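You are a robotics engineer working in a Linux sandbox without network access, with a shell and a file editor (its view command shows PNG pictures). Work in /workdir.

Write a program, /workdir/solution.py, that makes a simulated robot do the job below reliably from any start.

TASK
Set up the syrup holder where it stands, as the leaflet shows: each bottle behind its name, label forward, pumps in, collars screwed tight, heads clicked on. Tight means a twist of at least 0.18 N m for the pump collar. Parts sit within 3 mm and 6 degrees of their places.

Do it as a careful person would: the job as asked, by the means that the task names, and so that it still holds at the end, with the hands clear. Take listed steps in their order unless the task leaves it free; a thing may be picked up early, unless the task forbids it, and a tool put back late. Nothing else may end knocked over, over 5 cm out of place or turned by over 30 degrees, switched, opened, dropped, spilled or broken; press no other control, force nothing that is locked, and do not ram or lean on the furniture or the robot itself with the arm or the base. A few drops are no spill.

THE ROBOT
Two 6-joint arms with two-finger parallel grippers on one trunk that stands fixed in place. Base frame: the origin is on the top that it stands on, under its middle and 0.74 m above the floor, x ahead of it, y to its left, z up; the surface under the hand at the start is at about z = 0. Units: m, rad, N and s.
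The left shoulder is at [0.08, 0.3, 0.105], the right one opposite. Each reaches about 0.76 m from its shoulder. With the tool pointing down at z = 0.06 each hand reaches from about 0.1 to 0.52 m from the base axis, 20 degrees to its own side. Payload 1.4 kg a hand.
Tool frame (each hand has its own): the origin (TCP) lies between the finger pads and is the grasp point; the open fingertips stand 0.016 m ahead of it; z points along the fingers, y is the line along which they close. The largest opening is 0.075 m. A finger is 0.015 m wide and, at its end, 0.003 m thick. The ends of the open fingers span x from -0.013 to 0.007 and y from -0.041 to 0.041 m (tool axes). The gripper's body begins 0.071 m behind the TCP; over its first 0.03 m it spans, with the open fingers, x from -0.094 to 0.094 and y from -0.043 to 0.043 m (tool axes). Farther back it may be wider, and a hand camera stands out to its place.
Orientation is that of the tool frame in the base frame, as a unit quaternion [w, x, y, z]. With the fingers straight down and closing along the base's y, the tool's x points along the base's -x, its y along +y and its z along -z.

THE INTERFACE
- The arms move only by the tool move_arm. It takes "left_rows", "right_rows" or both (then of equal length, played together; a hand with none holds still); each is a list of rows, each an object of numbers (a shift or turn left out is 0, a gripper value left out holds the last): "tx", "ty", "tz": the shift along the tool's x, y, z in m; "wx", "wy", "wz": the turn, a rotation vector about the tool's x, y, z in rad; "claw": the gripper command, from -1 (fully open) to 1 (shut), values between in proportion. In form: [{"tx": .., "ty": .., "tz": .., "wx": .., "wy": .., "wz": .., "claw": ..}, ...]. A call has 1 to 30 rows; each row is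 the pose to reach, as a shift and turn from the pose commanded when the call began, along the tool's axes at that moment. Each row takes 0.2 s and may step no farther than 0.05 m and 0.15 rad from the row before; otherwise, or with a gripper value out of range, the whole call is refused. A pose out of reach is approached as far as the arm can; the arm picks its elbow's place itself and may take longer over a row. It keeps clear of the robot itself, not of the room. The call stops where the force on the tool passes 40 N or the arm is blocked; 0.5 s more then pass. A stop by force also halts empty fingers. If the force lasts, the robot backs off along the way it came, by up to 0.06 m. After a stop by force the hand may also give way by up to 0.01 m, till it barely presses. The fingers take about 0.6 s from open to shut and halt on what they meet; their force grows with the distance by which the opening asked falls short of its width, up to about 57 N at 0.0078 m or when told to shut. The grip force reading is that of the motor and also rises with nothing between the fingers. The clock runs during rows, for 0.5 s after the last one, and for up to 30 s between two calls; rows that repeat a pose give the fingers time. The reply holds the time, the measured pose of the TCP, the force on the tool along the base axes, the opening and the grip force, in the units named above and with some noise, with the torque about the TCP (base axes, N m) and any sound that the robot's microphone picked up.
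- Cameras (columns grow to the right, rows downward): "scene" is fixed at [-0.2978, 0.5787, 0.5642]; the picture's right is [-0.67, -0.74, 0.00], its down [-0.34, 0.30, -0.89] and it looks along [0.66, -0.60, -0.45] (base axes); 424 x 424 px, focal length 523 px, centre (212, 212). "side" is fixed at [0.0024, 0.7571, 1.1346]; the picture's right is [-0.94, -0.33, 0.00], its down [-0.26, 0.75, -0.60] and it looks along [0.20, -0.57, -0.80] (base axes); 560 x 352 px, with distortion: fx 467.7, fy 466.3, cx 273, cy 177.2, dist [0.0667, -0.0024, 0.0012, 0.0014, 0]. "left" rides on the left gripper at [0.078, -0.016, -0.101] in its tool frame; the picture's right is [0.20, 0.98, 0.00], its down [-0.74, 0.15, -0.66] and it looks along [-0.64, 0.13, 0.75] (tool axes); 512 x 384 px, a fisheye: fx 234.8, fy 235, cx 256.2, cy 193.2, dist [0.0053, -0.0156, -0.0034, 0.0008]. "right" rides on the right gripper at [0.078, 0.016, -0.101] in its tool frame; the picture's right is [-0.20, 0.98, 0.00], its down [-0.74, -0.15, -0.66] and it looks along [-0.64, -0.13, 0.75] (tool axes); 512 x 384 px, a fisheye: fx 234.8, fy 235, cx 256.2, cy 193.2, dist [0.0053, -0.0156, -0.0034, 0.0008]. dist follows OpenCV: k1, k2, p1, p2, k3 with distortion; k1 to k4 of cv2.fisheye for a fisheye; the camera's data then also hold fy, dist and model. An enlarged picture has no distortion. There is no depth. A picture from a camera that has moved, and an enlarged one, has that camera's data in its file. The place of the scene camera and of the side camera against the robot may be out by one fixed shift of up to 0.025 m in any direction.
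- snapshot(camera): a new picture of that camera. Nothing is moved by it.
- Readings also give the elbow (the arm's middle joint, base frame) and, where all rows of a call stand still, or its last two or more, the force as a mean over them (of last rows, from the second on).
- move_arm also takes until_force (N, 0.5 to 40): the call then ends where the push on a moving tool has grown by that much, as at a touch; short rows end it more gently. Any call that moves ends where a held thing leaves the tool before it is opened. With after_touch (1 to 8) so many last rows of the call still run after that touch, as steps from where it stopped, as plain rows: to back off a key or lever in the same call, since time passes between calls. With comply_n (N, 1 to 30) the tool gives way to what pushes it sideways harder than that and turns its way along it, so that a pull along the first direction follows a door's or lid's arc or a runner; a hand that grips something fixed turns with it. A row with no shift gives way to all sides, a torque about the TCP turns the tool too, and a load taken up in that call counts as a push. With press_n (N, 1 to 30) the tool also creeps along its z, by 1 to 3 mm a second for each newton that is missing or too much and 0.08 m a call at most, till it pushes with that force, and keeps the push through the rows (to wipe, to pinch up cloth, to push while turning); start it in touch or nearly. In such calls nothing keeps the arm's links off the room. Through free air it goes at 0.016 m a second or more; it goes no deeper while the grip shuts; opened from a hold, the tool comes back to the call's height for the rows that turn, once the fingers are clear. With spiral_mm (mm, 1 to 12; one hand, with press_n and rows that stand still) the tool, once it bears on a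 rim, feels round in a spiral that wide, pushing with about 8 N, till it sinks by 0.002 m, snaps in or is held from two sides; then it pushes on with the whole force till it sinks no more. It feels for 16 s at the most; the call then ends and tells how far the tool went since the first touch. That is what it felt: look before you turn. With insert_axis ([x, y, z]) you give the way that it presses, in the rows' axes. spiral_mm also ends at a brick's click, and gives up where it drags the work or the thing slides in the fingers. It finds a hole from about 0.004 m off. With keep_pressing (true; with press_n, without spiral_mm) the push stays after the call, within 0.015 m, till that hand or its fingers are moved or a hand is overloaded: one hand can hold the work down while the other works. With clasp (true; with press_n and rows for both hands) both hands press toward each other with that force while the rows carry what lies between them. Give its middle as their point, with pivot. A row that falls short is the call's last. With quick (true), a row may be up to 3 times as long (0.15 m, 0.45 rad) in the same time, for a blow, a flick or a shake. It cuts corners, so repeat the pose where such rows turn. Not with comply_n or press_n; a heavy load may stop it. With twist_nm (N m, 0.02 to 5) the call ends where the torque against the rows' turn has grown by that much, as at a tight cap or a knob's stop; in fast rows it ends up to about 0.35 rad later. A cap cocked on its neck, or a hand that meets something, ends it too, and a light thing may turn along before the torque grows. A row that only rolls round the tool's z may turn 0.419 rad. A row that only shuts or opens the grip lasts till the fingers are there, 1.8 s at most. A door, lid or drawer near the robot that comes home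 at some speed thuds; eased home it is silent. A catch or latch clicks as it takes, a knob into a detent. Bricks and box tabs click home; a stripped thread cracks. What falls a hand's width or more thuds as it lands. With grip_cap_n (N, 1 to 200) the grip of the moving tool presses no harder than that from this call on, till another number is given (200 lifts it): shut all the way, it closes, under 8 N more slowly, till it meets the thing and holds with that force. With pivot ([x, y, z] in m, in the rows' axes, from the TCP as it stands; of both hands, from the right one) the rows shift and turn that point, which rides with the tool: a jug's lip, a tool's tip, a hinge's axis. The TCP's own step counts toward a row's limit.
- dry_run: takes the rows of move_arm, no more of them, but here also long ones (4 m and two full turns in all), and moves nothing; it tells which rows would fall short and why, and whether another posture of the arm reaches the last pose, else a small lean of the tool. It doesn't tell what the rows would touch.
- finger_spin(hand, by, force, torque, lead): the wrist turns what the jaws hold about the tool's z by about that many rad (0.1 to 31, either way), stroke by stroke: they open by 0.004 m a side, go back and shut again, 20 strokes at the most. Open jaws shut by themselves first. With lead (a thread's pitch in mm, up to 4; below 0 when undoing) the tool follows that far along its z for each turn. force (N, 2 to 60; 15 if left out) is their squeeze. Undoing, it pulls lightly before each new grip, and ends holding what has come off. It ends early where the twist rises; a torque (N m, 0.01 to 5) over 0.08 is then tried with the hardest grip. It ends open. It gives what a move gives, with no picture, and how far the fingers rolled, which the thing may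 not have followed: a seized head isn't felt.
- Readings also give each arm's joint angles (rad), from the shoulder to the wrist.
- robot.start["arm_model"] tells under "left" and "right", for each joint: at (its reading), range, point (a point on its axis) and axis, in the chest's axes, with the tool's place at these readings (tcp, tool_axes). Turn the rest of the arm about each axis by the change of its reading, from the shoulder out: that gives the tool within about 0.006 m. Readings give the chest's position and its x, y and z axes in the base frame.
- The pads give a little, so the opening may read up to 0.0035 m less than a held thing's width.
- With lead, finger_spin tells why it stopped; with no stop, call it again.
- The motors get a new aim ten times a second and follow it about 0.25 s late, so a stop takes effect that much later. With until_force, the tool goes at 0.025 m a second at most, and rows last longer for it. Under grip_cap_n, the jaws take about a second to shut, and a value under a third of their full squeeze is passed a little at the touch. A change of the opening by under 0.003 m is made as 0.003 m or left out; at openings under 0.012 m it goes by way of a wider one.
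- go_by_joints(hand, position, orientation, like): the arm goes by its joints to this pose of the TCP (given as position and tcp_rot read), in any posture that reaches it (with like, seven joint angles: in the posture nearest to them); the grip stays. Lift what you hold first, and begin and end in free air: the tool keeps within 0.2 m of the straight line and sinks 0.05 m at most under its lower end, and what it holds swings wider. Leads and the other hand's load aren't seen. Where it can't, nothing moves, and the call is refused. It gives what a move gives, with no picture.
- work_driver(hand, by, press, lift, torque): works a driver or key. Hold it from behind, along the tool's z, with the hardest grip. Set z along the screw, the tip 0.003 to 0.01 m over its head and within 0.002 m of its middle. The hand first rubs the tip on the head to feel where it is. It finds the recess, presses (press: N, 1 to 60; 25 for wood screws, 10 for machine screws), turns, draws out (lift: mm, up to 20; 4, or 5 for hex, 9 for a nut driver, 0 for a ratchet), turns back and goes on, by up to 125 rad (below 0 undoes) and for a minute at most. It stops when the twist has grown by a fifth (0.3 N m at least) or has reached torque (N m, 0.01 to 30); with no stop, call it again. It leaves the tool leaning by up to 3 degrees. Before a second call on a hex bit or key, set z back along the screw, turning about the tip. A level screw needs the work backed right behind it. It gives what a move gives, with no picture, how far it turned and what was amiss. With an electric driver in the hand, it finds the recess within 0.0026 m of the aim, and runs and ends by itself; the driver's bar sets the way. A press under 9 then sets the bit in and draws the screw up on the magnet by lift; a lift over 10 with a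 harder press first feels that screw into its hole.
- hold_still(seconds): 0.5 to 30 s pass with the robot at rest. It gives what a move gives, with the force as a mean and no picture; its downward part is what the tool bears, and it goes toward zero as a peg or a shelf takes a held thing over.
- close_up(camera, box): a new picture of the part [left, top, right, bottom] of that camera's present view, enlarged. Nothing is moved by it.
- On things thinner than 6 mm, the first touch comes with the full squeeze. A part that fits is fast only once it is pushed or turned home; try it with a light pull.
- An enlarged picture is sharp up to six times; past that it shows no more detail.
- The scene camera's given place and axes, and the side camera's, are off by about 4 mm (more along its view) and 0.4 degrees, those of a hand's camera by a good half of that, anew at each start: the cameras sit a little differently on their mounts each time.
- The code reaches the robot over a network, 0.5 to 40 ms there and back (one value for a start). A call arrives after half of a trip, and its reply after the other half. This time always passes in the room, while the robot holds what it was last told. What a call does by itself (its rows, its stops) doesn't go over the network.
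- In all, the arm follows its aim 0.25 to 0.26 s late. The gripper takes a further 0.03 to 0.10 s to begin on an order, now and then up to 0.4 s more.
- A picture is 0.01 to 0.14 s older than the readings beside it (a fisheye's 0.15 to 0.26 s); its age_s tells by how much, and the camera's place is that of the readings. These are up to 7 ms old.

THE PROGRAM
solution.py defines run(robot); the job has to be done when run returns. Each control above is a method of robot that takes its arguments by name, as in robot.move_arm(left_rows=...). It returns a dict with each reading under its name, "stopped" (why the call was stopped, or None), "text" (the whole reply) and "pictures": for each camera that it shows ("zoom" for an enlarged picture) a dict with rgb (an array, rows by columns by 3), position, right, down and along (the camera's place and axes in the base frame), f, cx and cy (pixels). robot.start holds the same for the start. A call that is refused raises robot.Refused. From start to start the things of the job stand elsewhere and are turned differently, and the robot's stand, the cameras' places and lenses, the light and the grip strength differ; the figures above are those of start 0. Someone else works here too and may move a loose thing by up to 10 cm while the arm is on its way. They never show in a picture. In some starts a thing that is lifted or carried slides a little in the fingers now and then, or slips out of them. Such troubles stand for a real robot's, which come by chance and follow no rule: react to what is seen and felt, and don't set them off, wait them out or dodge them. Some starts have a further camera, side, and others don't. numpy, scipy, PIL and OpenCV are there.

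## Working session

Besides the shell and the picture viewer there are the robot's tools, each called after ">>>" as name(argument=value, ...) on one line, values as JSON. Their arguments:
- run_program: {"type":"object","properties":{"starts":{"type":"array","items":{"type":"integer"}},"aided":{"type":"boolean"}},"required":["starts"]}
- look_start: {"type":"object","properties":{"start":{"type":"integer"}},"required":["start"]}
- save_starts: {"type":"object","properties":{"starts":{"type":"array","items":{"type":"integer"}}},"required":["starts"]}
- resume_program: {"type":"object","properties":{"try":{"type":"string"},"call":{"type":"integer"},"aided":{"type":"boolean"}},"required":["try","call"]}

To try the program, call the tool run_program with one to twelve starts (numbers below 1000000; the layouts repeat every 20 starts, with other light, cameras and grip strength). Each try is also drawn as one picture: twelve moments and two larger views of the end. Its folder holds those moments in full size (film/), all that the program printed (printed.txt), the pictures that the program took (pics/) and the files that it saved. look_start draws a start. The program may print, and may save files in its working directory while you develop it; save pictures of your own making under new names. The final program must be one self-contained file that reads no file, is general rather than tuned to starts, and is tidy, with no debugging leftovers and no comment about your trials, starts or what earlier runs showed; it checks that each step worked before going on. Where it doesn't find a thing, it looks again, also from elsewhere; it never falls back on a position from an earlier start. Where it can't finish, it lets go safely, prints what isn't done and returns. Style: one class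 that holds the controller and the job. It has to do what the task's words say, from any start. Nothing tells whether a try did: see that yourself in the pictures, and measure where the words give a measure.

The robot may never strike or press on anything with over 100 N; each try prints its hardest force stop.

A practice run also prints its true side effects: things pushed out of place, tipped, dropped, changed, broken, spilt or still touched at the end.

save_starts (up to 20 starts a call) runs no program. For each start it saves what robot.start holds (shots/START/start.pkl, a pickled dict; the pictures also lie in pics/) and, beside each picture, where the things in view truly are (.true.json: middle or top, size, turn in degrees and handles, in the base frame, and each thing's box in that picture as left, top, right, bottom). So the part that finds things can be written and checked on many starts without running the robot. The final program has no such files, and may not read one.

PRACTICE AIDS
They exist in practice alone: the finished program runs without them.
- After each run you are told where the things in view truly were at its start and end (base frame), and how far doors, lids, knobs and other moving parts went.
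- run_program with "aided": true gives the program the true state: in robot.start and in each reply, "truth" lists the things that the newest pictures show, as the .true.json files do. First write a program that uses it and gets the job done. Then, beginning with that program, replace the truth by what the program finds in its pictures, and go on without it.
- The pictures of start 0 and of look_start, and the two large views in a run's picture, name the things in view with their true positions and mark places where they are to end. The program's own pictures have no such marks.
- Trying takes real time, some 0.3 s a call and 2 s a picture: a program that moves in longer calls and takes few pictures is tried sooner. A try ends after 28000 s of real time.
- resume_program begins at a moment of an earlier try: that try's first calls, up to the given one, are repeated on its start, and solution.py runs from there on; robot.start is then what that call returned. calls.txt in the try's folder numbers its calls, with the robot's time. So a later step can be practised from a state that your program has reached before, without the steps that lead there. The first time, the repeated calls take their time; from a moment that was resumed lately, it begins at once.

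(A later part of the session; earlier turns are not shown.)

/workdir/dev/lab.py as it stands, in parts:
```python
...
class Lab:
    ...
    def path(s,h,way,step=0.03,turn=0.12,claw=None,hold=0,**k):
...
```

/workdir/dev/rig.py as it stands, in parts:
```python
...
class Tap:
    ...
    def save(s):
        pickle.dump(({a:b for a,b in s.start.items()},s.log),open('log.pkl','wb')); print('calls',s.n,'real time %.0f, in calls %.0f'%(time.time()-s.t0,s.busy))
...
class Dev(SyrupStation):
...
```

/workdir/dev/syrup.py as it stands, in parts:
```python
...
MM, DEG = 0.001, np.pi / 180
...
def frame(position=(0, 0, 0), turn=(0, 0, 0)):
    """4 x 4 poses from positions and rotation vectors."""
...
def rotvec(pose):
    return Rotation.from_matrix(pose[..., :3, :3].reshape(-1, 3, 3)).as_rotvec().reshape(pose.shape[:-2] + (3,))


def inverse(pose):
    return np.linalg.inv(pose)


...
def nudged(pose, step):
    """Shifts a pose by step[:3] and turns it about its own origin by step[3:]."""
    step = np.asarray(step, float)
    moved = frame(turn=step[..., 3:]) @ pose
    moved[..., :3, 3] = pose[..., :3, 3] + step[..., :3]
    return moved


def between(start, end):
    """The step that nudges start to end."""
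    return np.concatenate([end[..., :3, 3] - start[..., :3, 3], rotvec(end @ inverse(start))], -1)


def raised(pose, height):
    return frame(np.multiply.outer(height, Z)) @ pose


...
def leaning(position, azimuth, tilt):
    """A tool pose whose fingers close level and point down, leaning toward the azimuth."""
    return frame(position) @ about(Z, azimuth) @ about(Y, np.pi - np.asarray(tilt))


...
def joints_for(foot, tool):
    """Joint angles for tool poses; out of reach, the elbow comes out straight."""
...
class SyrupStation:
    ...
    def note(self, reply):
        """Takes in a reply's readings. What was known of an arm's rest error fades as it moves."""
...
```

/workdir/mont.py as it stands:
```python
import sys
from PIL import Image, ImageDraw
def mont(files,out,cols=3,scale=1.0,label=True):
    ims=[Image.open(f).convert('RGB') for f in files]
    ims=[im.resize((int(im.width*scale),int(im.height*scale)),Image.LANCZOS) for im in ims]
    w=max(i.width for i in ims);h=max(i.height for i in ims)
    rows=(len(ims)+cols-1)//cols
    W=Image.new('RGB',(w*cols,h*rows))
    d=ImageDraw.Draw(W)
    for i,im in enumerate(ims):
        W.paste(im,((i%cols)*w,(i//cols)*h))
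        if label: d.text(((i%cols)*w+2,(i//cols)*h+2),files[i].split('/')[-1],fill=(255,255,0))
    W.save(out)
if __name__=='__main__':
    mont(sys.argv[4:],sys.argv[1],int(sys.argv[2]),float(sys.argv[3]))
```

```bash
cd /workdir; sed -n 700,1012p dev/syrup.py
```

```text
        self.update()

    def painted(self, view, flavour):
        """A view in which only what has this syrup's colour is light."""
        spots = np.stack(np.meshgrid(np.linspace(-0.14, 0.14, 15), np.linspace(-0.22, 0.22, 21), 0), -1).reshape(-1, 3)
        at = pixels(view, carried(inverse(view.pose) @ self.board.world, spots))
        grey = np.median(hues(colours(view, at))[framed(view, at)], axis=0)
        off = (cv2.GaussianBlur(hues(view.image), (0, 0), 1) - grey - FLAVOURS[flavour]) / (0.05, 0.08)
        return Record(**{**vars(view), "image": np.dstack([np.exp(-dot(off, off)).astype(np.float32)] * 3)})

    def find(self, thing, views):
        """Searches the views for the board, or for a loose thing on or beside it."""
        for view in views:
            view.pose = self.holder.world @ view.beside_holder
        spots = np.stack(np.meshgrid(np.arange(-0.24, 0.24, 0.008), np.arange(-0.34, 0.34, 0.008), 0), -1).reshape(-1, 3)
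        edges, coarse_views = thing.shape.edges, views
        if thing is self.board:
            poses, turns, coarse = self.holder.world @ frame(spots[::3] / 1.5), np.arange(-20, 21, 4), edges
        else:
            spots[:, 2] = -BOARD_TOP * (abs(spots[:, :2]) > (0.145, 0.23)).any(1)
            poses, turns = self.board.world @ frame(spots), np.arange(0, 360, 10)
            others = [other for other in self.obstacles(thing) if other is not self.board]
            poses = poses[gaps(raised(poses, 16 * MM)[:, None, :3, 3], others) > GRIPS[thing.kind].radius - 3 * MM]
            coarse = np.concatenate([part.edges for part in thing.shape.solids[:2]])
        if thing.kind == "bottle":
            coarse_views, coarse[:, 5] = [self.painted(view, thing.name) for view in views], LIGHT
        scores = self.likeness(coarse_views, coarse, poses, 7 * MM, 120 if thing is self.board else 24)
        poses = poses[np.argmax(scores)] @ about(Z, turns * DEG)
        pose = poses[np.argmax(self.likeness(views, edges, poses, 4 * MM))]
        spread = np.diag([4 * MM, 4 * MM, 0, 0, 0, 12 * DEG])[:, (0, 1, 5)]
        pose = nudged(pose, spread @ self.refine(views, edges, pose, spread, 5 * MM, 120)[0])
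        thing.lost = scores.max() < 0.1
        thing.score = scores.max()
        if thing is self.board:
            self.shift(self.step_to(self.holder, inverse(pose) @ self.holder.world))
            for part in self.things:
                if part.kind in ("rack", "pump"):
                    part.lost = thing.lost
        else:
            self.attach(thing, self.board, inverse(self.board.world) @ pose, (4, 4, 0.2, 0.1, 0.1, GRIPS[thing.kind].turn))

    def step_to(self, thing, pose):
        """The likeliest step of the filter's state that gives a thing this pose in its parent's frame."""
        own = self.cov[thing.at, thing.at] + 1e-12 * np.eye(6)
        return self.cov[:, thing.at] @ np.linalg.solve(own, between(thing.pose, pose) * (1, 1, 0, 0, 0, 1))

    # ------------------------------------------------------------ planning

    def obstacles(self, *but):
        return [thing for thing in self.things if not thing.lost and thing not in but
                and (thing.kind == "room" or self.standing(thing))]

    def cloud(self, arm, poses, width, load=None):
        """Points on the hand, the forearm and a load (shape and pose in the tool), for each tool pose."""
        parts = [(part.shape, part.pose) for part in arm.parts[:3]] + ([load] if load else [])
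        parts += [(form, frame(side * width / 2 * Y)) for side, form in FINGERS.items()]
        hand = np.vstack([carried(pose, form.skin) for form, pose in parts])
        return np.hstack([carried(poses, hand), carried(chain(arm.foot, joints_for(arm.foot, poses))[:, 2], FOREARM)])

    def load(self, arm):
        return arm.held and (arm.held.shape, arm.held.pose)

    def room_for(self, arm, poses, width, load=None, but=(), alone=False):
        """How near the arm comes to anything at each pose; the other arm counts as somewhat nearer than it is."""
        points = self.cloud(arm, poses, width, load)
        room = np.minimum(gaps(points, self.obstacles(*but)), points[..., 2].min(1))
        if alone:
            return room
        other = self.arms[OTHER[arm.hand]]
        tree = cKDTree(self.cloud(other, other.world[None], other.width, self.load(other))[0, ::3])
        return np.minimum(room, tree.query(points[:, ::3], distance_upper_bound=0.08)[0].min(1) - 0.02)

    def reaches(self, arm, poses):
        return slack(self.readings_for(arm, poses))

    def route(self, arm, start, goal, width, load=None, upright=False, margin=0.02, tries=150):
        """Poses from start to goal that keep clear of everything, or None."""
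        ends = np.array([start, goal])
        end_room = self.room_for(arm, ends, width, load)
        for attempt in range(tries):
            shares = ([], [0, 1], [0], [1])[attempt] if attempt < 4 else np.sort(self.random.random(attempt % 2 + 1))
            joints = joints_for(arm.foot, ends)
            stops = chain(arm.foot, joints[0] + np.outer([0, *shares, 1], joints[1] - joints[0]))[:, -1]
            if upright:
                stops[:, :3, :3] = about(Z, rotvec(stops @ inverse(start))[:, 2])[:, :3, :3] @ start[:3, :3]
            wander = self.random.standard_normal((len(shares), 6)) * (0.06, 0.06, 0.03, 0, 0, 0.3) * (attempt > 3)
            stops[1:-1] = raised(nudged(stops[1:-1], wander), 0.015 if upright else 0.05)
            if not upright and attempt % 4 > 1:
                stops[1:-1] = stops[1:-1] @ about(Y, -0.3)
            joints = joints_for(arm.foot, np.array([start, *stops[1:-1], goal]))
            if slack(joints[1:-1]).min(initial=1) < 0.1:
                continue
            path = chain(arm.foot, np.vstack([np.linspace(a, b, int(abs(b - a).max() / 0.04) + 2)[1:]
                                              for a, b in zip(joints, joints[1:])]))[:, -1]
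            if upright and ((path @ inverse(start))[:, 2, 2] < np.cos(8 * DEG)).any():
                continue
            travel = np.linalg.norm(between(ends[:, None], path) * (1, 1, 1, 0.1, 0.1, 0.1), axis=-1)
            needed = np.minimum(margin, (end_room[:, None] - 2 * MM + 0.15 * travel).min(0))
            if self.reaches(arm, path).min() > 0.01 and all(
                    (self.room_for(arm, path[k::4], width, load) > needed[k::4]).all() for k in range(min(4, len(path)))):
                return path
        return None

    def grasps(self, thing):
        """The tool's poses in a thing's frame, by azimuth and tilt."""
        grip = GRIPS[thing.kind]
        return leaning(grip.height * Z, AZIMUTHS[:, None], np.multiply(grip.tilts, DEG)) @ inverse(PINCH)

    def opening(self, thing):
        return 2 * GRIPS[thing.kind].radius + 16 * MM

    def merits(self, arm, thing, pose, roughly=False):
        """How well each grasp can take a thing from this pose or leave it there; below zero it cannot."""
        tools = pose @ self.grasps(thing)
        stages = np.array([tools, backed(tools, STANDOFF / 2), backed(tools, STANDOFF), raised(tools, GRIPS[thing.kind].lift)])
        merit = np.minimum(self.reaches(arm, stages).min(0) - 0.07, 0.25) * 4
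        if thing.kind == "head":
            merit[abs(np.sin(AZIMUTHS)) > 0.55] = -1
        for stage in [] if roughly else stages:
            room = self.room_for(arm, stage[merit > 0], self.opening(thing), but=(thing, self.board), alone=True)
            merit[merit > 0] = np.minimum(merit[merit > 0], (room - 2 * MM) / (8 * MM))
        return merit + 0.02 * np.cos(AZIMUTHS[:, None] + rotvec(pose)[2] + SIDE[arm.hand] * 0.7) - 0.02

    def plans(self, thing, goal):
        """Ways to bring a thing to a goal in one grasp, the best first."""
        plans, grasps = [], self.grasps(thing)
        for arm in self.arms.values():
            here, there = self.merits(arm, thing, thing.world), self.merits(arm, thing, goal)
            for index in zip(*np.nonzero(here > 0)):
                turn = 0 if GRIPS[thing.kind].turn else np.argmax(there[:, index[1]]) - index[0]
                pair = here[index], there[index[0] + turn, index[1]]
                plans.append(Record(merit=min(pair) + 0.1 * min(pair) * max(pair), arm=arm, grasp=grasps[index],
                                    goal=goal @ about(Z, turn * AZIMUTHS[1])))
        return sorted((plan for plan in plans if plan.merit > 0), key=lambda plan: -plan.merit)

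    def stopover(self, thing, goal):
        """A free place on the board where a thing can be set down, turned so that it can go on to its goal."""
        level = frame(turn=rotvec(inverse(self.board.world) @ goal) * Z)
        spots = [thing.pose[:3, 3] * (1, 1, 0)] + [(x, y, 0) for x in np.arange(-0.11, 0.12, 0.022)
                                                   for y in np.arange(-0.19, 0.2, 0.027)]
        poses = (self.board.world @ frame(spots) @ level)[:, None] @ about(Z, AZIMUTHS)
        room = gaps(carried(poses.reshape(-1, 4, 4), thing.shape.skin[::5]), self.obstacles(thing, self.board))
        room = room.reshape(poses.shape[:2])
        ends = [[self.merits(arm, thing, pose) for arm in self.arms.values()] for pose in (thing.world, goal)]
        apart = abs((np.arange(36)[:, None] - np.arange(36) + 18) % 36 - 18)

        def worth(k, roughly):
            middle = np.array([self.merits(arm, thing, poses[k, 0], roughly) for arm in self.arms.values()])
            first, second = ([np.minimum(end, np.roll(middle, -turn, 1)).max() for turn in range(36)] for end in ends)
            onward = (np.array(second) * (np.array(second) > 0) - (np.array(second) <= 0) * 9 - 0.3 * apart).max(1)
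            value = np.minimum(np.minimum(first, onward), (room[k] - 8 * MM) / (15 * MM)) - 0.01 * apart[0]
            value -= 0.5 * np.linalg.norm(poses[k, 0, :3, 3] - thing.world[:3, 3])
            return np.where((np.array(first) > 0) & (room[k] > 10 * MM), value, -99)

        free = sorted(np.nonzero(room.max(1) > 10 * MM)[0], key=lambda k: -worth(k, True).max())[:8]
        values = np.array([worth(k, False) for k in free])
        return [poses[free[k], values[k].argmax()] for k in np.argsort(-values.max(1)) if values[k].max() > -99]

    def watch(self, arm, spot, busy):
        """Takes the idle hand to where it sees a spot from its own side, clear of the other hand's poses."""
        other = self.arms[OTHER[arm.hand]]
        tree = cKDTree(self.cloud(other, np.array(busy), 0.06).reshape(-1, 3)[::5])
        ways = [(bearing, distance) for distance in (0.2, 0.24, 0.28, 0.32, 0.38, 0.45) for bearing in (70, 58, 82, 45, 100)]
        poses = np.array([leaning((*(spot[:2] - distance * np.array([np.cos(b * DEG), -SIDE[arm.hand] * np.sin(b * DEG)])), 0.225),
                                  -SIDE[arm.hand] * min(b - 15, 55) * DEG, 30 * DEG) for b, distance in ways])
        poses = poses[self.reaches(arm, poses) > 0.1]
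        poses = poses[self.room_for(arm, poses, 0.075, alone=True) > 0.025]
        poses = poses[[tree.query(points[::3])[0].min() > 0.06 for points in self.cloud(arm, poses, 0.075)]]
        if not len(poses):
            raise RuntimeError(f"there is no room for the {arm.hand} hand to stand by")
        if np.linalg.norm(poses[:3, :3, 3] - arm.world[:3, 3], axis=1).min() > 0.02:
            self.go(arm, poses[0], 0.075)

    # ------------------------------------------------------------ moving

    def readings_for(self, arm, poses, play=None):
        """The joint angles to be read when the tool truly is at these poses."""
        at_foot, at_tool, rest = arm.error[24:].reshape(3, 6)
        joints = joints_for(nudged(arm.foot, at_foot), nudged(poses, -rest) @ inverse(frame(at_tool[:3], at_tool[3:])))
        read = joints
        for _ in range(2):
            terms = self.joint_terms(arm, read, arm.play if play is None else play)
            read = joints - (terms * arm.error[:24].reshape(4, 6)).sum(-2)
        return read

    def move(self, arm, poses, claw=None, speed=0.15, **options):
        """Takes the tool through the poses in straight stretches, starting and ending gently."""
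        poses = np.array([arm.world, *poses])
        steps = between(poses[:-1], poses[1:])
        lengths = np.maximum(np.linalg.norm(steps[:, :3], axis=1) / (0.2 * speed),
                             np.linalg.norm(steps[:, 3:], axis=1) / min(0.12, speed)) + 1e-6
        marks = np.r_[0, np.cumsum(lengths)]
        count = int(np.ceil(marks[-1])) + (marks[-1] > 0.3)
        progress = np.cumsum(np.minimum(1, np.minimum(np.arange(count) + 1, count - np.arange(count)) / 2))
        progress *= marks[-1] / progress[-1]
        stretch = np.clip(np.searchsorted(marks, progress) - 1, 0, len(steps) - 1)
        path = nudged(poses[stretch], steps[stretch] * ((progress - marks[stretch]) / lengths[stretch])[:, None])
        plays = [arm.play]
        for change in np.diff([arm.joints, *self.readings_for(arm, path)], axis=0):
            plays.append(np.clip(plays[-1] + change / (0.3 * DEG), -1, 1))
        aims = chain(arm.foot, self.readings_for(arm, path, np.array(plays[1:])))[:, -1]
        aims, origin = np.concatenate([aims, aims[-1:]]), arm.read
        arm.play = plays[-1]
        for first in range(0, len(aims), 30):
            local = inverse(origin) @ aims[first:first + 30]
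            rows = [dict(zip(("tx", "ty", "tz", "wx", "wy", "wz"), map(float, row)), **self.claw(claw))
                    for row in np.hstack([local[:, :3, 3], rotvec(local)])]
            self.note(self.robot.move_arm(**{arm.hand + "_rows": rows}, **options))
            if self.reply["stopped"]:
                return False
            origin = origin @ local[-1]
        return True

    def claw(self, width):
        return {} if width is None else {"claw": float(np.clip(1 - 2 * width / 0.075, -1, 1))}

    def go(self, arm, goal, claw=None):
        """Goes to a pose by a free way."""
        path = self.route(arm, arm.world, goal, claw or arm.width, self.load(arm), bool(arm.held in self.bottles))
        if path is None or not self.move(arm, path, claw):
            raise RuntimeError(f"the {arm.hand} hand found no free way")

    def grip(self, arm, width, **options):
        """Opens or shuts the fingers where they are."""
        self.note(self.robot.move_arm(**{arm.hand + "_rows": [self.claw(width)] * 4}, **options))

    def middle(self, thing):
        return carried(thing.world, thing.shape.skin.mean(0)[None])[0]

    def inspect(self, arm, thing, target=None):
        """Looks at a thing closely; tells whether it is where it is thought to be."""
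        size = np.ptp(thing.shape.skin, axis=0).max()
        self.look(arm, self.middle(thing) if target is None else target, 0.55 * size + 0.02)
        return thing.seen > 15 and thing.match > 0.4

    def servo(self, arm, wanted, look, tolerance):
        """Corrects the tool's pose, looking each time, until it is near the wanted one."""
        for _ in range(6):
            self.move(arm, [wanted()], speed=0.05)
            look()
            if np.linalg.norm(between(arm.world, wanted()) * (1, 1, 0.7, 0.03, 0.03, 0.03)) < tolerance:
                return True
        return False

    def pick(self, thing, plan):
        arm, grip = plan.arm, GRIPS[thing.kind]
        grasp = inverse(frame(thing.world[:3, 3])) @ thing.world @ plan.grasp
        wanted = lambda back: backed(frame(thing.world[:3, 3]) @ grasp, back)
        self.go(arm, wanted(STANDOFF), self.opening(thing))
        self.look(arm)
        self.loosen(thing, np.divide(self.play_of(thing), 4))
        if not self.inspect(arm, thing):
            raise RuntimeError("moved")
        self.servo(arm, lambda: wanted(15 * MM), lambda: self.inspect(arm, thing), 2.5 * MM)
        self.servo(arm, lambda: wanted(0), lambda: self.inspect(arm, thing), 1.2 * MM)
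        self.grip(arm, 0)
        if abs(arm.width - 2 * grip.radius + 1.5 * MM) > 4 * MM:
            raise RuntimeError("missed")
        pose = inverse(arm.world) @ thing.world
        pose[1, 3] -= carried(pose, grip.height * Z[None])[0, 1]
        arm.held = thing
        self.attach(thing, arm, pose, (1, 0.3, 1, 1.5, 1.5, 1.5))
        self.inspect(arm, thing)
        self.move(arm, [raised(arm.world, grip.lift)], speed=0.06)
        self.loosen(thing, (1, 0.3, 1, 1, 3, 1))
        self.look(arm)
        if not self.inspect(arm, thing):
            raise RuntimeError("lost")

    def holding_at(self, arm, pose):
        """The tool's pose that has the held thing at this pose."""
        return pose @ inverse(arm.held.pose)

    def release(self, arm, parent, pose=None, doubt=(1, 1, 0.2, 0.1, 0.1, 2)):
        thing = arm.held
        self.grip(arm, self.opening(thing))
        if pose is None:
            pose = inverse(parent.world) @ thing.world
            pose = frame(pose[:3, 3] * (1, 1, 0), rotvec(pose) * Z)
        arm.held, arm.load = None, 0.0
        self.attach(thing, parent, pose, doubt)
        self.move(arm, [backed(arm.world, STANDOFF)], speed=0.06)

    # ------------------------------------------------------------ the job

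    def viewpoint(self, arm, number):
        (x, y, z, azimuth, tilt), side = VIEWPOINTS[number], SIDE[arm.hand]
        return leaning((x, side * y, z), side * azimuth * DEG, tilt * DEG)

    def rise(self):
        """Lifts both hands out from between whatever stands near them."""
        for arm in self.arms.values():
            x, y, _ = arm.world[:3, 3]
            self.move(arm, [leaning((x - 0.005, y, 0.155), 0, 8 * DEG), leaning((x - 0.03, y, 0.2), 0, 22 * DEG),
                            self.viewpoint(arm, 0)])

    def survey(self):
        """Looks over the table from several places, finds what is lost, and then looks at it closely."""
        views = []
        for arm in self.arms.values():
            for number in (0, 1, 2, 0):
                self.go(arm, self.viewpoint(arm, number))
                views.append(self.look(arm))
        views = [view for view in views if view.good]
        for thing in (self.board, *self.collars, *self.bottles, *self.heads):
            if thing.lost:
                self.find(thing, views)
        for arm in self.arms.values():
            for number in (1, 2, 0):
                self.go(arm, self.viewpoint(arm, number))
                self.look(arm)
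                self.look(arm, self.holder.world[:3, 3], 0.13)
                self.look(arm, np.mean([bottle.world[:3, 3] for bottle in self.bottles], 0) + 0.06 * Z, 0.13)
```

```bash
cd /workdir; cat dev/rig.py dev/ed.py dev/r1.py dev/r3.py; echo ------; cat solution.py; ls runs
```

```text
"""Dev harness: logs every call, keeps pictures for offline replay."""
import sys, pickle, time, copy, os, traceback
sys.path.insert(0,'/workdir/dev')
import numpy as np
np.set_printoptions(precision=4,suppress=True,linewidth=190)
import syrup
from syrup import *
class Tap:
    def __init__(s,robot):
        s._r=robot; s.start=robot.start; s.Refused=robot.Refused; s.log=[]; s.n=0; s.t0=time.time(); s.busy=0; s.truth=robot.start.get('truth')
    def __getattr__(s,name):
        if name.startswith('_'): raise AttributeError(name)
        def call(**k):
            t=time.time(); r=getattr(s._r,name)(**k); s.n+=1; s.busy+=time.time()-t
            s.log.append((name,k,{a:({c:{x:y for x,y in p.items() if x!='rgb'} for c,p in b.items()} if a=='pictures' else b) for a,b in r.items()}))
            if 'truth' in r: s.truth=r['truth']
            extra=[l for l in r['text'].split('\n') if l.strip() and not l.startswith(('t:','left_','right_','chest','left joints','right joints','truth','taken','head pan')) and 'times; it' not in l]
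            if extra or r['stopped']: print('   !',s.n,name,r['stopped'],extra)
            return r
        return call
    def save(s):
        pickle.dump(({a:b for a,b in s.start.items()},s.log),open('log.pkl','wb')); print('calls',s.n,'real time %.0f, in calls %.0f'%(time.time()-s.t0,s.busy))
class Replay:
    class Refused(Exception): pass
    def __init__(s,run):
        import glob, cv2
        s.start,s.log=pickle.load(open(run+'/log.pkl','rb')); s.n=0; s.truth=s.start.get('truth')
        s.files=sorted((f for f in glob.glob(run+'/pics/*.png') if not os.path.basename(f).startswith('000')),key=lambda f:int(os.path.basename(f).split('_')[0]))
        s.k=0
    def __getattr__(s,name):
        if name.startswith('_'): raise AttributeError(name)
        def call(**k):
            nm,_,r=s.log[s.n]; s.n+=1
            assert nm==name,(s.n,nm,name)
            r=dict(r); r['pictures']={c:dict(p) for c,p in r['pictures'].items()}
            for p in r['pictures'].values():
                p['rgb']=cv2.imread(s.files[s.k])[:,:,::-1].copy(); s.k+=1
            if 'truth' in r: s.truth=r['truth']
            return r
        return call
def rgb(view,gain=1.3): return np.clip(255*((np.exp(view.image)-20).clip(0)/255*gain)**0.75,0,255).astype(np.uint8)
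def shown(view,sc=1.5):
    im=cv2.resize(rgb(view),None,fx=sc,fy=sc,interpolation=cv2.INTER_CUBIC)
    for f,mm in getattr(view,'fits',[]):
        for u,m in zip(f,mm):
            cv2.circle(im,tuple(np.int32(((u+.5)*sc-.5)*8)),7,(0,255,0) if m else (255,0,0),-1,cv2.LINE_AA,3)
    return im
def tile(ims,cols,out='/workdir/pics/m.png'):
    h=max(i.shape[0] for i in ims);w=max(i.shape[1] for i in ims);rows=-(-len(ims)//cols)
    W=np.zeros((rows*h,cols*w,3),np.uint8)
    for i,im in enumerate(ims): W[i//cols*h:i//cols*h+im.shape[0],i%cols*w:i%cols*w+im.shape[1]]=im
    cv2.imwrite(out,W[:,:,::-1])
def fmt(T): return '(%.1f %.1f %.1f | %.1f %.1f %.1f)'%(*T[:3,3]/MM,np.degrees(np.arcsin(T[0,2])),np.degrees(np.arcsin(T[1,2])),np.degrees(np.arctan2(T[1,0],T[0,0])))
def true_things(truth_list):
    out=[]
    for t in truth_list:
        n=t['name']
        if 'centre' not in t or 'yaw' not in t: continue
        c=np.array(t['centre']); yaw=(t['yaw']+90)*DEG
        if 'bottle' in n: out.append((n.split()[0],frame(c-.065*Z,yaw*Z)))
        elif 'collar' in n: out.append(('collar',frame(c-.009*Z)))
        elif 'pump head' in n: out.append(('head',frame(c-.011*Z,yaw*Z)@frame((.0155,0,0))))
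        elif n=='syrup pump': out.append(('pump',frame(c+.04*Z)))
        elif 'holder' in n: out.append(('holder',frame(c-.017*Z,yaw*Z)))
        elif 'drying board' in n: out.append(('board',frame((c[0],c[1],.008),yaw*Z)))
    return out
def errors(s,truth,kinds=None):
    """estimate minus truth, relative to the holder"""
    T=true_things(truth); H=[p for n,p in T if n=='holder']
    if not H: return 'no holder in truth'
    out=[]
    for t in s.things:
        c=[p for n,p in T if n==t.name]
        if not c or t is s.holder or (kinds and t.kind not in kinds): continue
        w=H[0]@inverse(s.holder.world)@t.world; p=min(c,key=lambda p:np.linalg.norm(p[:3,3]-w[:3,3])); d=between(p,w)
        out.append('%s%s(%.0f %.0f%s)'%(t.name[:3],'LOST' if t.lost else '',d[0]/MM,d[1]/MM,'' if t.kind in('collar','pump') else ' %.0f°'%(d[5]/DEG)))
    return ' '.join(out)
class Dev(SyrupStation):
    loud=False; keep=False; focus=()
    def move(s,arm,*a,**k):
        r=s.robot
        if isinstance(r,Replay):
            while True:
                kw=r.log[r.n][1]; rep=r.move_arm()
                if 'play' in kw: arm.play=kw['play']
                s.note(rep)
                if 'play' in kw: return not rep['stopped']
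        w0=arm.world; ok=super().move(arm,*a,**k); r.log[-1][1]['play']=arm.play
        if s.loud:
            d=between(np.array(a[0][-1]),arm.world); m=between(w0,np.array(a[0][-1])); h=arm.hand
            print('  move',r.n,h[0],'by',(m[:3]/MM).round(1),'%.0f°'%(np.linalg.norm(m[3:])/DEG),'off',(d[:3]/MM).round(1),(d[3:]/DEG).round(1),'F',np.round(s.reply[h+'_contact_force']),'w %.1f'%(arm.width/MM))
        return ok
    def fit(s,view,*a,**k):
        view.found=None; g=super().fit(view,*a,**k)
        if view.found is not None: view.fits=getattr(view,'fits',[])+[(view.found.at,view.matched&g)]
        return g
    def look(s,arm,target=None,radius=.06):
        t=time.time(); v=super().look(arm,target,radius)
        if s.loud: print('  look',s.robot.n,arm.hand[0],'W' if target is None else 'Z','ok' if v.good else 'BAD',' '.join('%s %d:%.2f'%(x.name[:3],x.seen,x.match) for x in s.things if x.seen>=15 and (x in s.focus or x.match<.45)),*['held'+fmt(a.held.world) for a in s.arms.values() if a.held])
        if s.keep:
            import cv2; cv2.imwrite('v%03d.jpg'%s.robot.n,shown(v,1.3)[:,:,::-1])
        return v
def picfile(run,n):
    """picture taken by call n (1-based) of a logged run"""
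    r=Replay(run); return r.files[sum(len(l[2]['pictures']) for l in r.log[:n-1])]

def dump(s,name):
    d={k:v for k,v in vars(s).items() if k!='robot'}; pickle.dump(d,open(name,'wb')); print('dumped',name,'at call',s.robot.n)
def undump(robot,path,cls=None):
    s=(cls or Dev).__new__(cls or Dev); vars(s).update(pickle.load(open(path,'rb'))); s.robot=robot
    return s
def tru(s,*names):
    return '; '.join('%s %s yaw %s tilt %s'%(t['name'][:12],t['centre'],t['yaw'],t['tilt']) for t in s.robot.truth if any(n in t['name'] for n in names))
class Ed:
    def __init__(s,f='/workdir/dev/syrup.py'): s.f=f; s.s=open(f).read()
    def rep(s,a,b,all=False):
        assert s.s.count(a)>=1,('missing',a)
        assert all or s.s.count(a)==1,('many',a)
        s.s=s.s.replace(a,b)
    def span(s,a,b,new):
        i=s.s.index(a); j=s.s.index(b,i+1) if b else len(s.s); s.s=s.s[:i]+new+s.s[j:]
    def method(s,name,new):
        import re
        i=s.s.index('    def '+name+'('); m=re.compile(r'^(    def |    # ---|def )',re.M).search(s.s,i+5)
        j=m.start() if m else len(s.s); s.s=s.s[:i]+(new.strip('\n')+'\n\n' if new.strip() else '')+s.s[j:]
    def save(s): open(s.f,'w').write(s.s); compile(s.s,s.f,'exec')
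from rig import *
import cProfile,pstats
r=Replay(sys.argv[1]); s=Dev(r); s.loud=len(sys.argv)>2; s.keep=True
os.makedirs('/tmp/v',exist_ok=True); os.chdir('/tmp/v')
f=s.find
def find(t,v):
    f(t,v); print('find',t.name,fmt(t.world),round(t.score,2))
if s.loud: s.find=find
def main(): s.rise(); s.survey()
if len(sys.argv)>3:
    s.keep=False; cProfile.run('main()','/tmp/prof'); pstats.Stats('/tmp/prof').sort_stats('cumtime').print_stats(22)
else: main()
print(errors(s,r.start['truth'])); print([b.faces.round(1).tolist() for b in s.bottles], s.names.round(2).tolist())
from rig import *
r=Replay(sys.argv[1]); s=Dev(r); s.rise(); s.survey(); dump(s,'/workdir/dev/s_'+sys.argv[1].split('start')[1]+'.pkl')
------
import sys; sys.path.insert(0,'/workdir/dev')
from rig import *
def run(robot):
    r=Tap(robot); s=undump(r,'/workdir/dev/s_35.pkl'); s.keep=s.loud=True
    try:
        for k in (1,):
            b=s.bottles[k]; s.focus=[b,s.holder]
            goal=lambda: s.holder.world@frame((0,POCKETS[k],POCKET_FLOOR))
            plan=s.plans(b,goal())[0]; arm=plan.arm; other=s.arms[OTHER[arm.hand]]
            s.watch(other,goal()[:3,3],[b.world@plan.grasp,goal()@plan.grasp])
            s.pick(b,plan); print(tru(s,b.name))
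            at=lambda h: s.holding_at(arm,raised(goal(),h))
            def look():
                s.look(arm,carried(b.world,.04*Z[None])[0],.09); s.look(other,carried(b.world,.05*Z[None])[0],.1); print('     ',fmt(inverse(goal())@b.world),tru(s,b.name))
            s.go(arm,at(.045)); s.look(arm); s.look(other); look()
            s.servo(arm,lambda: at(.036),look,.8*MM)
            for h in (.024,.01,-.002):
                s.move(arm,[at(h)],speed=.04); look()
            s.release(arm,s.holder,frame((0,POCKETS[k],POCKET_FLOOR))); s.look(arm); look()
    except Exception: traceback.print_exc()
    finally: r.save()
002_start1
003_start2
004_start2
005_start2
006_start2
007_start0
007_start1
007_start10
007_start14
007_start15
007_start17
007_start19
007_start4
007_start5
007_start7
007_start8
007_start9
008_start20
008_start21
008_start24
008_start27
008_start28
008_start29
008_start34
008_start37
009_start24
010_start20
010_start21
010_start26
010_start29
010_start34
010_start35
011_start35
```

View /workdir/start0/pics/000_scene.png

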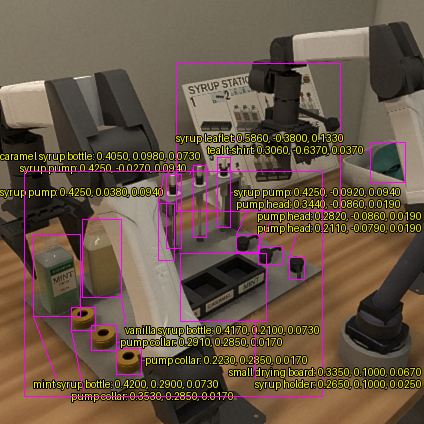

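```bash
cd /workdir; ls runs/011_start35; cat runs/011_start35/printed.txt | cut -c1-220; ls pics | head -50; cat start0/pics/000_scene.true.json 2>/dev/null | head -50; ls shots | head -30
```

```text
calls.txt
film
film.png
log.pkl
pics
printed.txt
solution.py
v002.jpg
v003.jpg
v005.jpg
v007.jpg
v009.jpg
v011.jpg
v013.jpg
v015.jpg
v017.jpg
v019.jpg
v020.jpg
v022.jpg
v023.jpg
v024.jpg
v025.jpg
v027.jpg
v028.jpg
v030.jpg
v031.jpg
v033.jpg
v034.jpg
v036.jpg
v037.jpg
v039.jpg
v040.jpg
v042.jpg
v043.jpg
v045.jpg
v046.jpg
v048.jpg
v049.jpg
v051.jpg
v052.jpg
v055.jpg
v056.jpg
v057.jpg
  move 1 l by [ 176.1 -187.8  -46.3] 7° off [-4.9  2.2  2.1] [ 0.  -0.1 -0.5] F [-2.  2. -1.] w 42.9
  look 2 l W ok hol 15:1.00 car 208:0.58 min 99:0.40
  look 3 l Z ok car 208:0.63
  move 4 l by [ 12.1  -9.4 -26.4] 1° off [ 1.4 -0.8  0.6] [-0.2 -0.1  0.2] F [-2.  2. -2.] w 42.9
  look 5 l Z ok car 208:0.60
  move 6 l by [  4.3  -2.8 -13.2] 0° off [ 0.8 -1.3  2. ] [-0.1 -0.4  0.2] F [-1. -1.  0.] w 42.9
  look 7 l Z ok car 208:0.58
  move 8 l by [-0.6  1.  -2.2] 1° off [-1.5 -0.7 -2. ] [ 0.1  0.2 -0.2] F [-3.  1. -2.] w 42.9
  look 9 l Z ok car 208:0.61
  move 10 l by [1.7 1.1 1.9] 0° off [ 0.1 -0.4 -0.7] [-0.1 -0.  -0.2] F [-1.  0.  1.] w 42.9
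  look 11 l Z ok car 208:0.61
  move 12 l by [-0.9 -1.5  1.5] 0° off [ 0.7  1.1 -0. ] [-0.1  0.  -0. ] F [ 5. -5.  3.] w 42.9
  look 13 l Z ok car 208:0.61
  move 14 l by [-0.9 -1.4  0.5] 0° off [ 0.7  0.7 -0.4] [0.  0.2 0.3] F [-8.  7. -6.] w 42.9
  look 15 l Z ok car 208:0.59
  look 17 l Z ok car 202:0.74 held(407.3 20.7 10.3 | -0.1 -0.7 1.9)
  move 18 l by [ 0.  0. 42.] 0° off [ -4.3   3.8 -12.3] [ 1.3  2.2 -0. ] F [-2.  1. -6.] w 27.2
  look 19 l W ok hol 21:1.00 car 202:0.70 min 72:0.44 held(398.2 27.0 39.2 | 2.1 -1.9 1.4)
  look 20 l Z ok car 202:0.72 held(398.1 27.2 39.6 | 2.0 -1.8 1.5)
caramel syru [0.413, 0.019, 0.102] yaw -90.0 tilt 3
  move 21 l by [-148.1  -23.9   17. ] 3° off [-1.3  3.2 -3.2] [ 1.2  0.1 -0.2] F [-1.  3. -6.] w 27.2
  look 22 l W ok hol 113:0.89 car 202:0.61 held(253.6 2.5 55.1 | 0.2 -0.6 1.5)
  look 23 r W ok hol 175:0.82 car 157:0.64 held(254.6 1.8 53.8 | 0.4 -0.8 1.7)
  look 24 l Z ok hol 125:1.00 car 202:0.62 held(254.8 2.2 53.8 | 0.4 -0.7 1.6)
/workdir/dev/syrup.py:657: RuntimeWarning: invalid value encountered in sqrt
  return np.sqrt(np.diag(self.cov)[thing.at][:3].max())
  look 25 r Z ok hol 155:0.95 car 158:0.82 held(255.4 1.4 52.4 | 0.7 0.2 3.1)
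      (0.3 1.5 40.7 | 0.5 0.2 1.2) caramel syru [0.266, 0.001, 0.117] yaw -90.0 tilt 0
  move 26 l by [-1.5 -1.9 -4.7] 1° off [-0.3 -1.   3.4] [-0.1  0.1  0.3] F [ 1.  0. -2.] w 27.2
  look 27 l Z ok hol 125:1.00 car 202:0.67 held(253.5 0.4 54.0 | -0.4 -0.7 1.1)
  look 28 r Z ok hol 157:0.95 car 159:0.73 held(254.9 -0.9 51.2 | 0.1 -0.8 1.5)
      (-0.3 -0.9 39.4 | -0.1 -0.8 -0.4) caramel syru [0.265, -0.002, 0.115] yaw -90.0 tilt 0
  move 29 l by [ 0.3  2.7 -3.5] 1° off [ 0.2 -0.8 -6.2] [ 0.8  0.3 -0.2] F [ 1. -2. -2.] w 27.2
  look 30 l Z ok hol 130:1.00 car 202:0.62 held(254.6 1.3 40.9 | 0.5 -1.1 1.3)
  look 31 r Z ok hol 157:0.95 car 178:0.70 held(254.7 1.1 40.7 | 0.5 -1.1 1.4)
      (-0.6 1.1 28.9 | 0.3 -1.0 -0.4) caramel syru [0.265, 0.0, 0.105] yaw -90.0 tilt 1
  move 32 l by [-0.2  1.2  7. ] 1° off [-0.2  0.3 -0.9] [ 0.1 -0.2 -0.2] F [ 0.  0. -4.] w 27.2
  look 33 l Z ok hol 127:1.00 car 202:0.61 held(256.3 1.1 47.0 | -0.1 -0.2 1.7)
  look 34 r Z ok hol 157:0.95 car 164:0.70 held(256.3 1.0 46.8 | -0.1 -0.2 1.8)
      (0.9 0.9 35.1 | -0.2 -0.1 -0.1) caramel syru [0.266, 0.001, 0.111] yaw -90.0 tilt 0
  move 35 l by [-0.5 -0.6  0.9] 0° off [ 0.4  0.8 -0.1] [ 0.1 -0.2 -0.1] F [-0. -1. -4.] w 27.2
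  look 36 l Z ok hol 128:1.00 car 202:0.60 held(256.1 1.4 47.6 | -0.1 -0.2 1.7)
  look 37 r Z ok hol 157:0.95 car 164:0.74 held(256.2 1.3 47.5 | -0.1 -0.2 1.8)
      (0.8 1.2 35.7 | -0.2 -0.1 -0.0) caramel syru [0.266, 0.001, 0.112] yaw -90.0 tilt 0
  move 38 l by [-0.4 -0.9  0.3] 0° off [0.4 0.3 3.7] [-0.4  0.2  0.2] F [-0.  1. -5.] w 27.2
  look 39 l Z ok hol 125:1.00 car 202:0.60 held(255.7 -0.6 51.9 | 0.2 0.4 2.0)
  look 40 r Z ok hol 157:0.95 car 158:0.75 held(255.7 -0.7 51.7 | 0.2 0.4 2.1)
      (0.2 -0.8 40.0 | 0.1 0.5 0.3) caramel syru [0.266, 0.0, 0.116] yaw -90.0 tilt 1
  move 41 l by [-0.5 -0.2 -3.9] 1° off [ 0.2 -0.2  1.8] [-0.4 -0.1  0.2] F [ 2. -0. -2.] w 27.2
  look 42 l Z ok hol 127:1.00 car 202:0.61 held(255.5 -0.3 49.3 | 0.2 0.3 2.1)
  look 43 r Z ok hol 157:0.95 car 162:0.75 held(255.6 -0.4 49.2 | 0.2 0.3 2.1)
      (0.2 -0.5 37.4 | 0.1 0.4 0.3) caramel syru [0.266, 0.0, 0.113] yaw -90.0 tilt 1
  move 44 l by [ -0.4  -0.2 -13.4] 0° off [ 0.3  1.  -1. ] [0.2 0.3 0.2] F [ 2. -1. -1.] w 27.2
  look 45 l Z ok hol 131:1.00 car 170:0.56 held(254.4 0.4 35.1 | 0.5 -0.2 1.8)
  look 46 r Z ok hol 158:0.94 car 151:0.72 held(254.1 0.4 34.2 | 0.7 0.4 2.9)
      (-1.4 0.3 22.4 | 0.6 0.5 1.1) caramel syru [0.265, 0.0, 0.099] yaw -90.0 tilt 0
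  move 47 l by [  0.1  -1.3 -12.4] 1° off [ 0.2 -0.3 -1.7] [ 0.1 -0.2  0.3] F [-0. -1. -4.] w 27.2
  look 48 l Z ok hol 134:1.00 car 168:0.55 held(254.9 -0.2 20.5 | -0.0 -0.8 1.5)
  look 49 r Z ok hol 158:0.94 car 154:0.65 held(255.0 -0.4 20.6 | 0.0 -0.7 1.6)
      (-0.6 -0.4 8.8 | -0.1 -0.6 -0.2) caramel syru [0.265, -0.001, 0.085] yaw -91.0 tilt 1
  move 50 l by [  0.8   1.7 -10.8] 1° off [-0.9 -0.3  7.1] [-0.1 -0.3 -0.5] F [ 1. -2.  2.] w 27.2
  look 51 l Z ok hol 134:1.00 car 166:0.62 held(254.1 0.9 18.4 | 0.1 -0.5 0.4)
  look 52 r Z ok hol 158:0.94 car 161:0.67 held(255.5 -0.6 16.6 | -0.0 0.6 1.7)
      (-0.1 -0.5 4.7 | -0.1 0.7 -0.1) caramel syru [0.265, 0.0, 0.081] yaw -91.0 tilt 0
  move 54 l by [-14.6  12.6  35.1] 0° off [ 0.9 -1.5 -1.9] [-0.4 -0.3  0.1] F [ 0.  0. -2.] w 43.1
  look 55 l W ok hol 121:0.91 car 170:0.59
  look 56 l Z ok hol 129:1.00 car 170:0.55
  look 57 r Z ok hol 160:0.94 car 167:0.62
      (0.6 -0.7 4.0 | -0.1 1.0 -0.6) caramel syru [0.265, -0.001, 0.081] yaw -91.0 tilt 0
calls 57 real time 94, in calls 65
all_left.png
all_scene.png
m.png
m2.png
0
1
10
11
12
13
14
15
16
17
18
19
2
3
4
5
6
7
8
9
```

```bash
cd /workdir; python mont.py pics/m.png 2 0.9 runs/011_start35/v003.jpg runs/011_start35/v025.jpg runs/011_start35/v056.jpg runs/011_start35/v057.jpg
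```

```text
(no output)
```

View /workdir/pics/m.png

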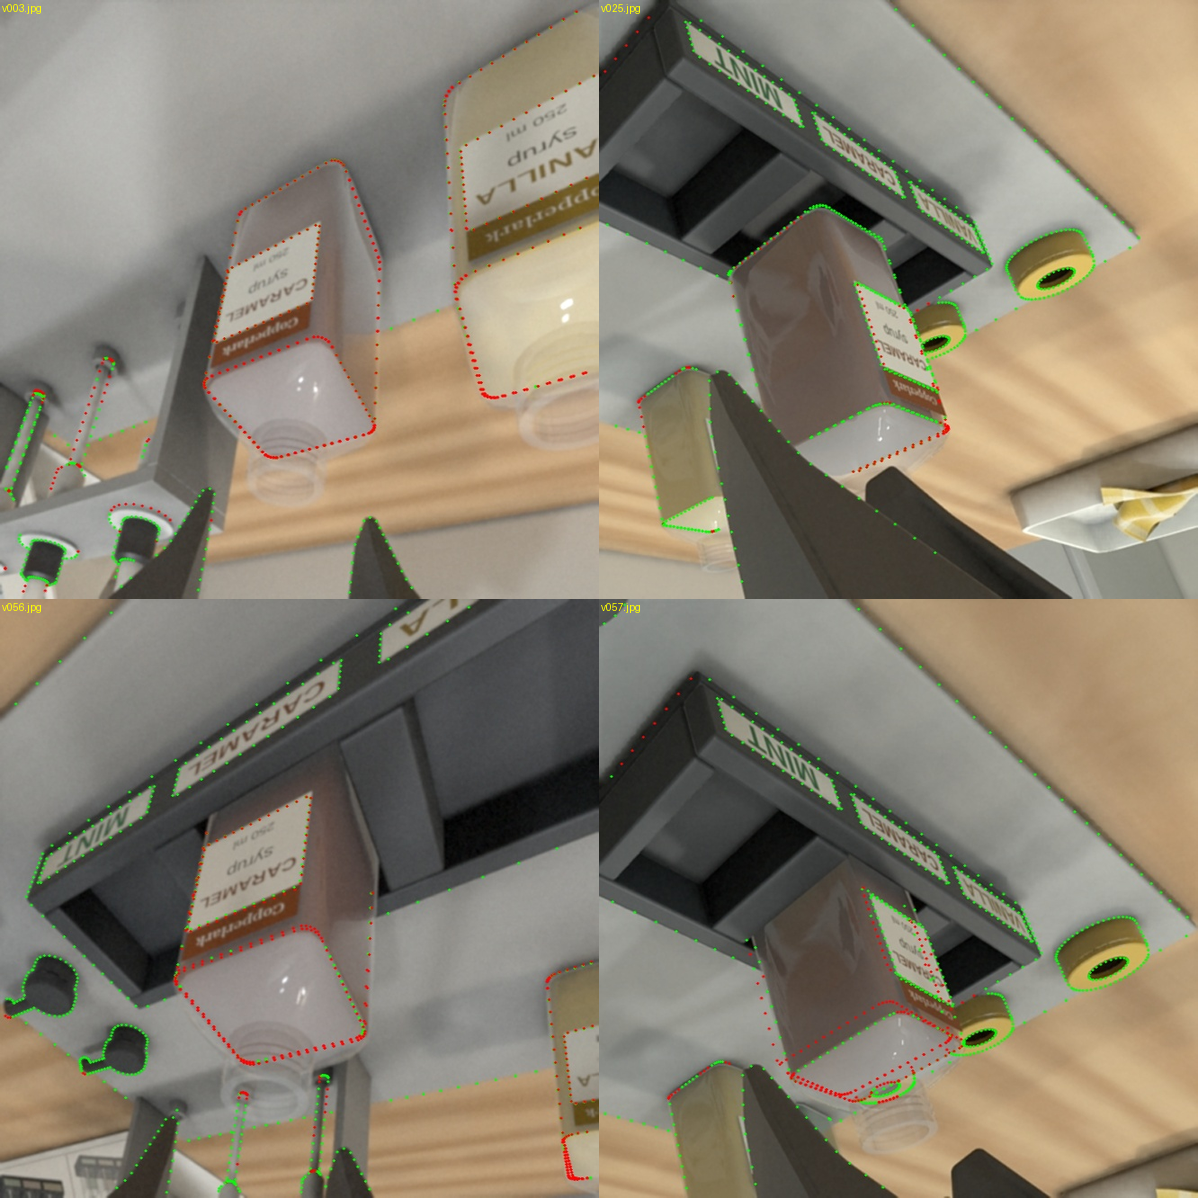

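```bash
cd /workdir; cat > solution.py <<'EOF'
import sys; sys.path.insert(0,'/workdir/dev')
from rig import *
def run(robot):
    r=Tap(robot); s=Dev(r); arm=s.arms['left']
    C=[arm.read.copy()]
    mv=r.move_arm
    def send(poses,tag,show=True):
        local=inverse(C[0])@np.array(poses)
        rows=[dict(zip(("tx","ty","tz","wx","wy","wz"),map(float,row))) for row in np.hstack([local[:,:3,3],rotvec(local)])]
        rep=mv(left_rows=rows); s.note(rep); C[0]=poses[-1]
        if show: rpt(tag)
    def rpt(tag):
        d=between(C[0],arm.read); print('%-8s'%tag,(d[:3]/MM).round(1),((arm.joints-joints_for(arm.foot,C[0]))/DEG).round(2),np.round(s.reply['left_contact_force']))
    def line(a,b,n): return [nudged(a,between(a,b)*k/n) for k in range(1,n+1)]
    a=leaning((.37,.3,.2),0,22*DEG); g=leaning((.265,.12,.21),-40*DEG,24*DEG)
    send(line(C[0],a,12),'up'); send(line(a,g,14)+[g],'there')
    for k in range(4): send([g],'zero1')
    for k in range(2): send([g]*6,'zero6')
    for k in range(2): s.note(r.hold_still(seconds=2)); rpt('hold')
    for k in range(1,5): send([frame((k*MM,0,0))@g]*2,'+x')
    for k in range(3,-1,-1): send([frame((k*MM,0,0))@g]*2,'-x')
    for k in range(1,5): send([frame((0,0,-2*k*MM))@g]*2,'-z')
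    for k in range(3,-1,-1): send([frame((0,0,-2*k*MM))@g]*2,'+z')
    for k in range(3):
        send(line(g,raised(g,.02),3),'',False); send(line(raised(g,.02),g,4)+[g],'from top')
    for k in range(3):
        send(line(g,raised(g,-.02),3),'',False); send(line(raised(g,-.02),g,4)+[g],'from bot')
    r.save()
EOF
```

```text
(no output)
```

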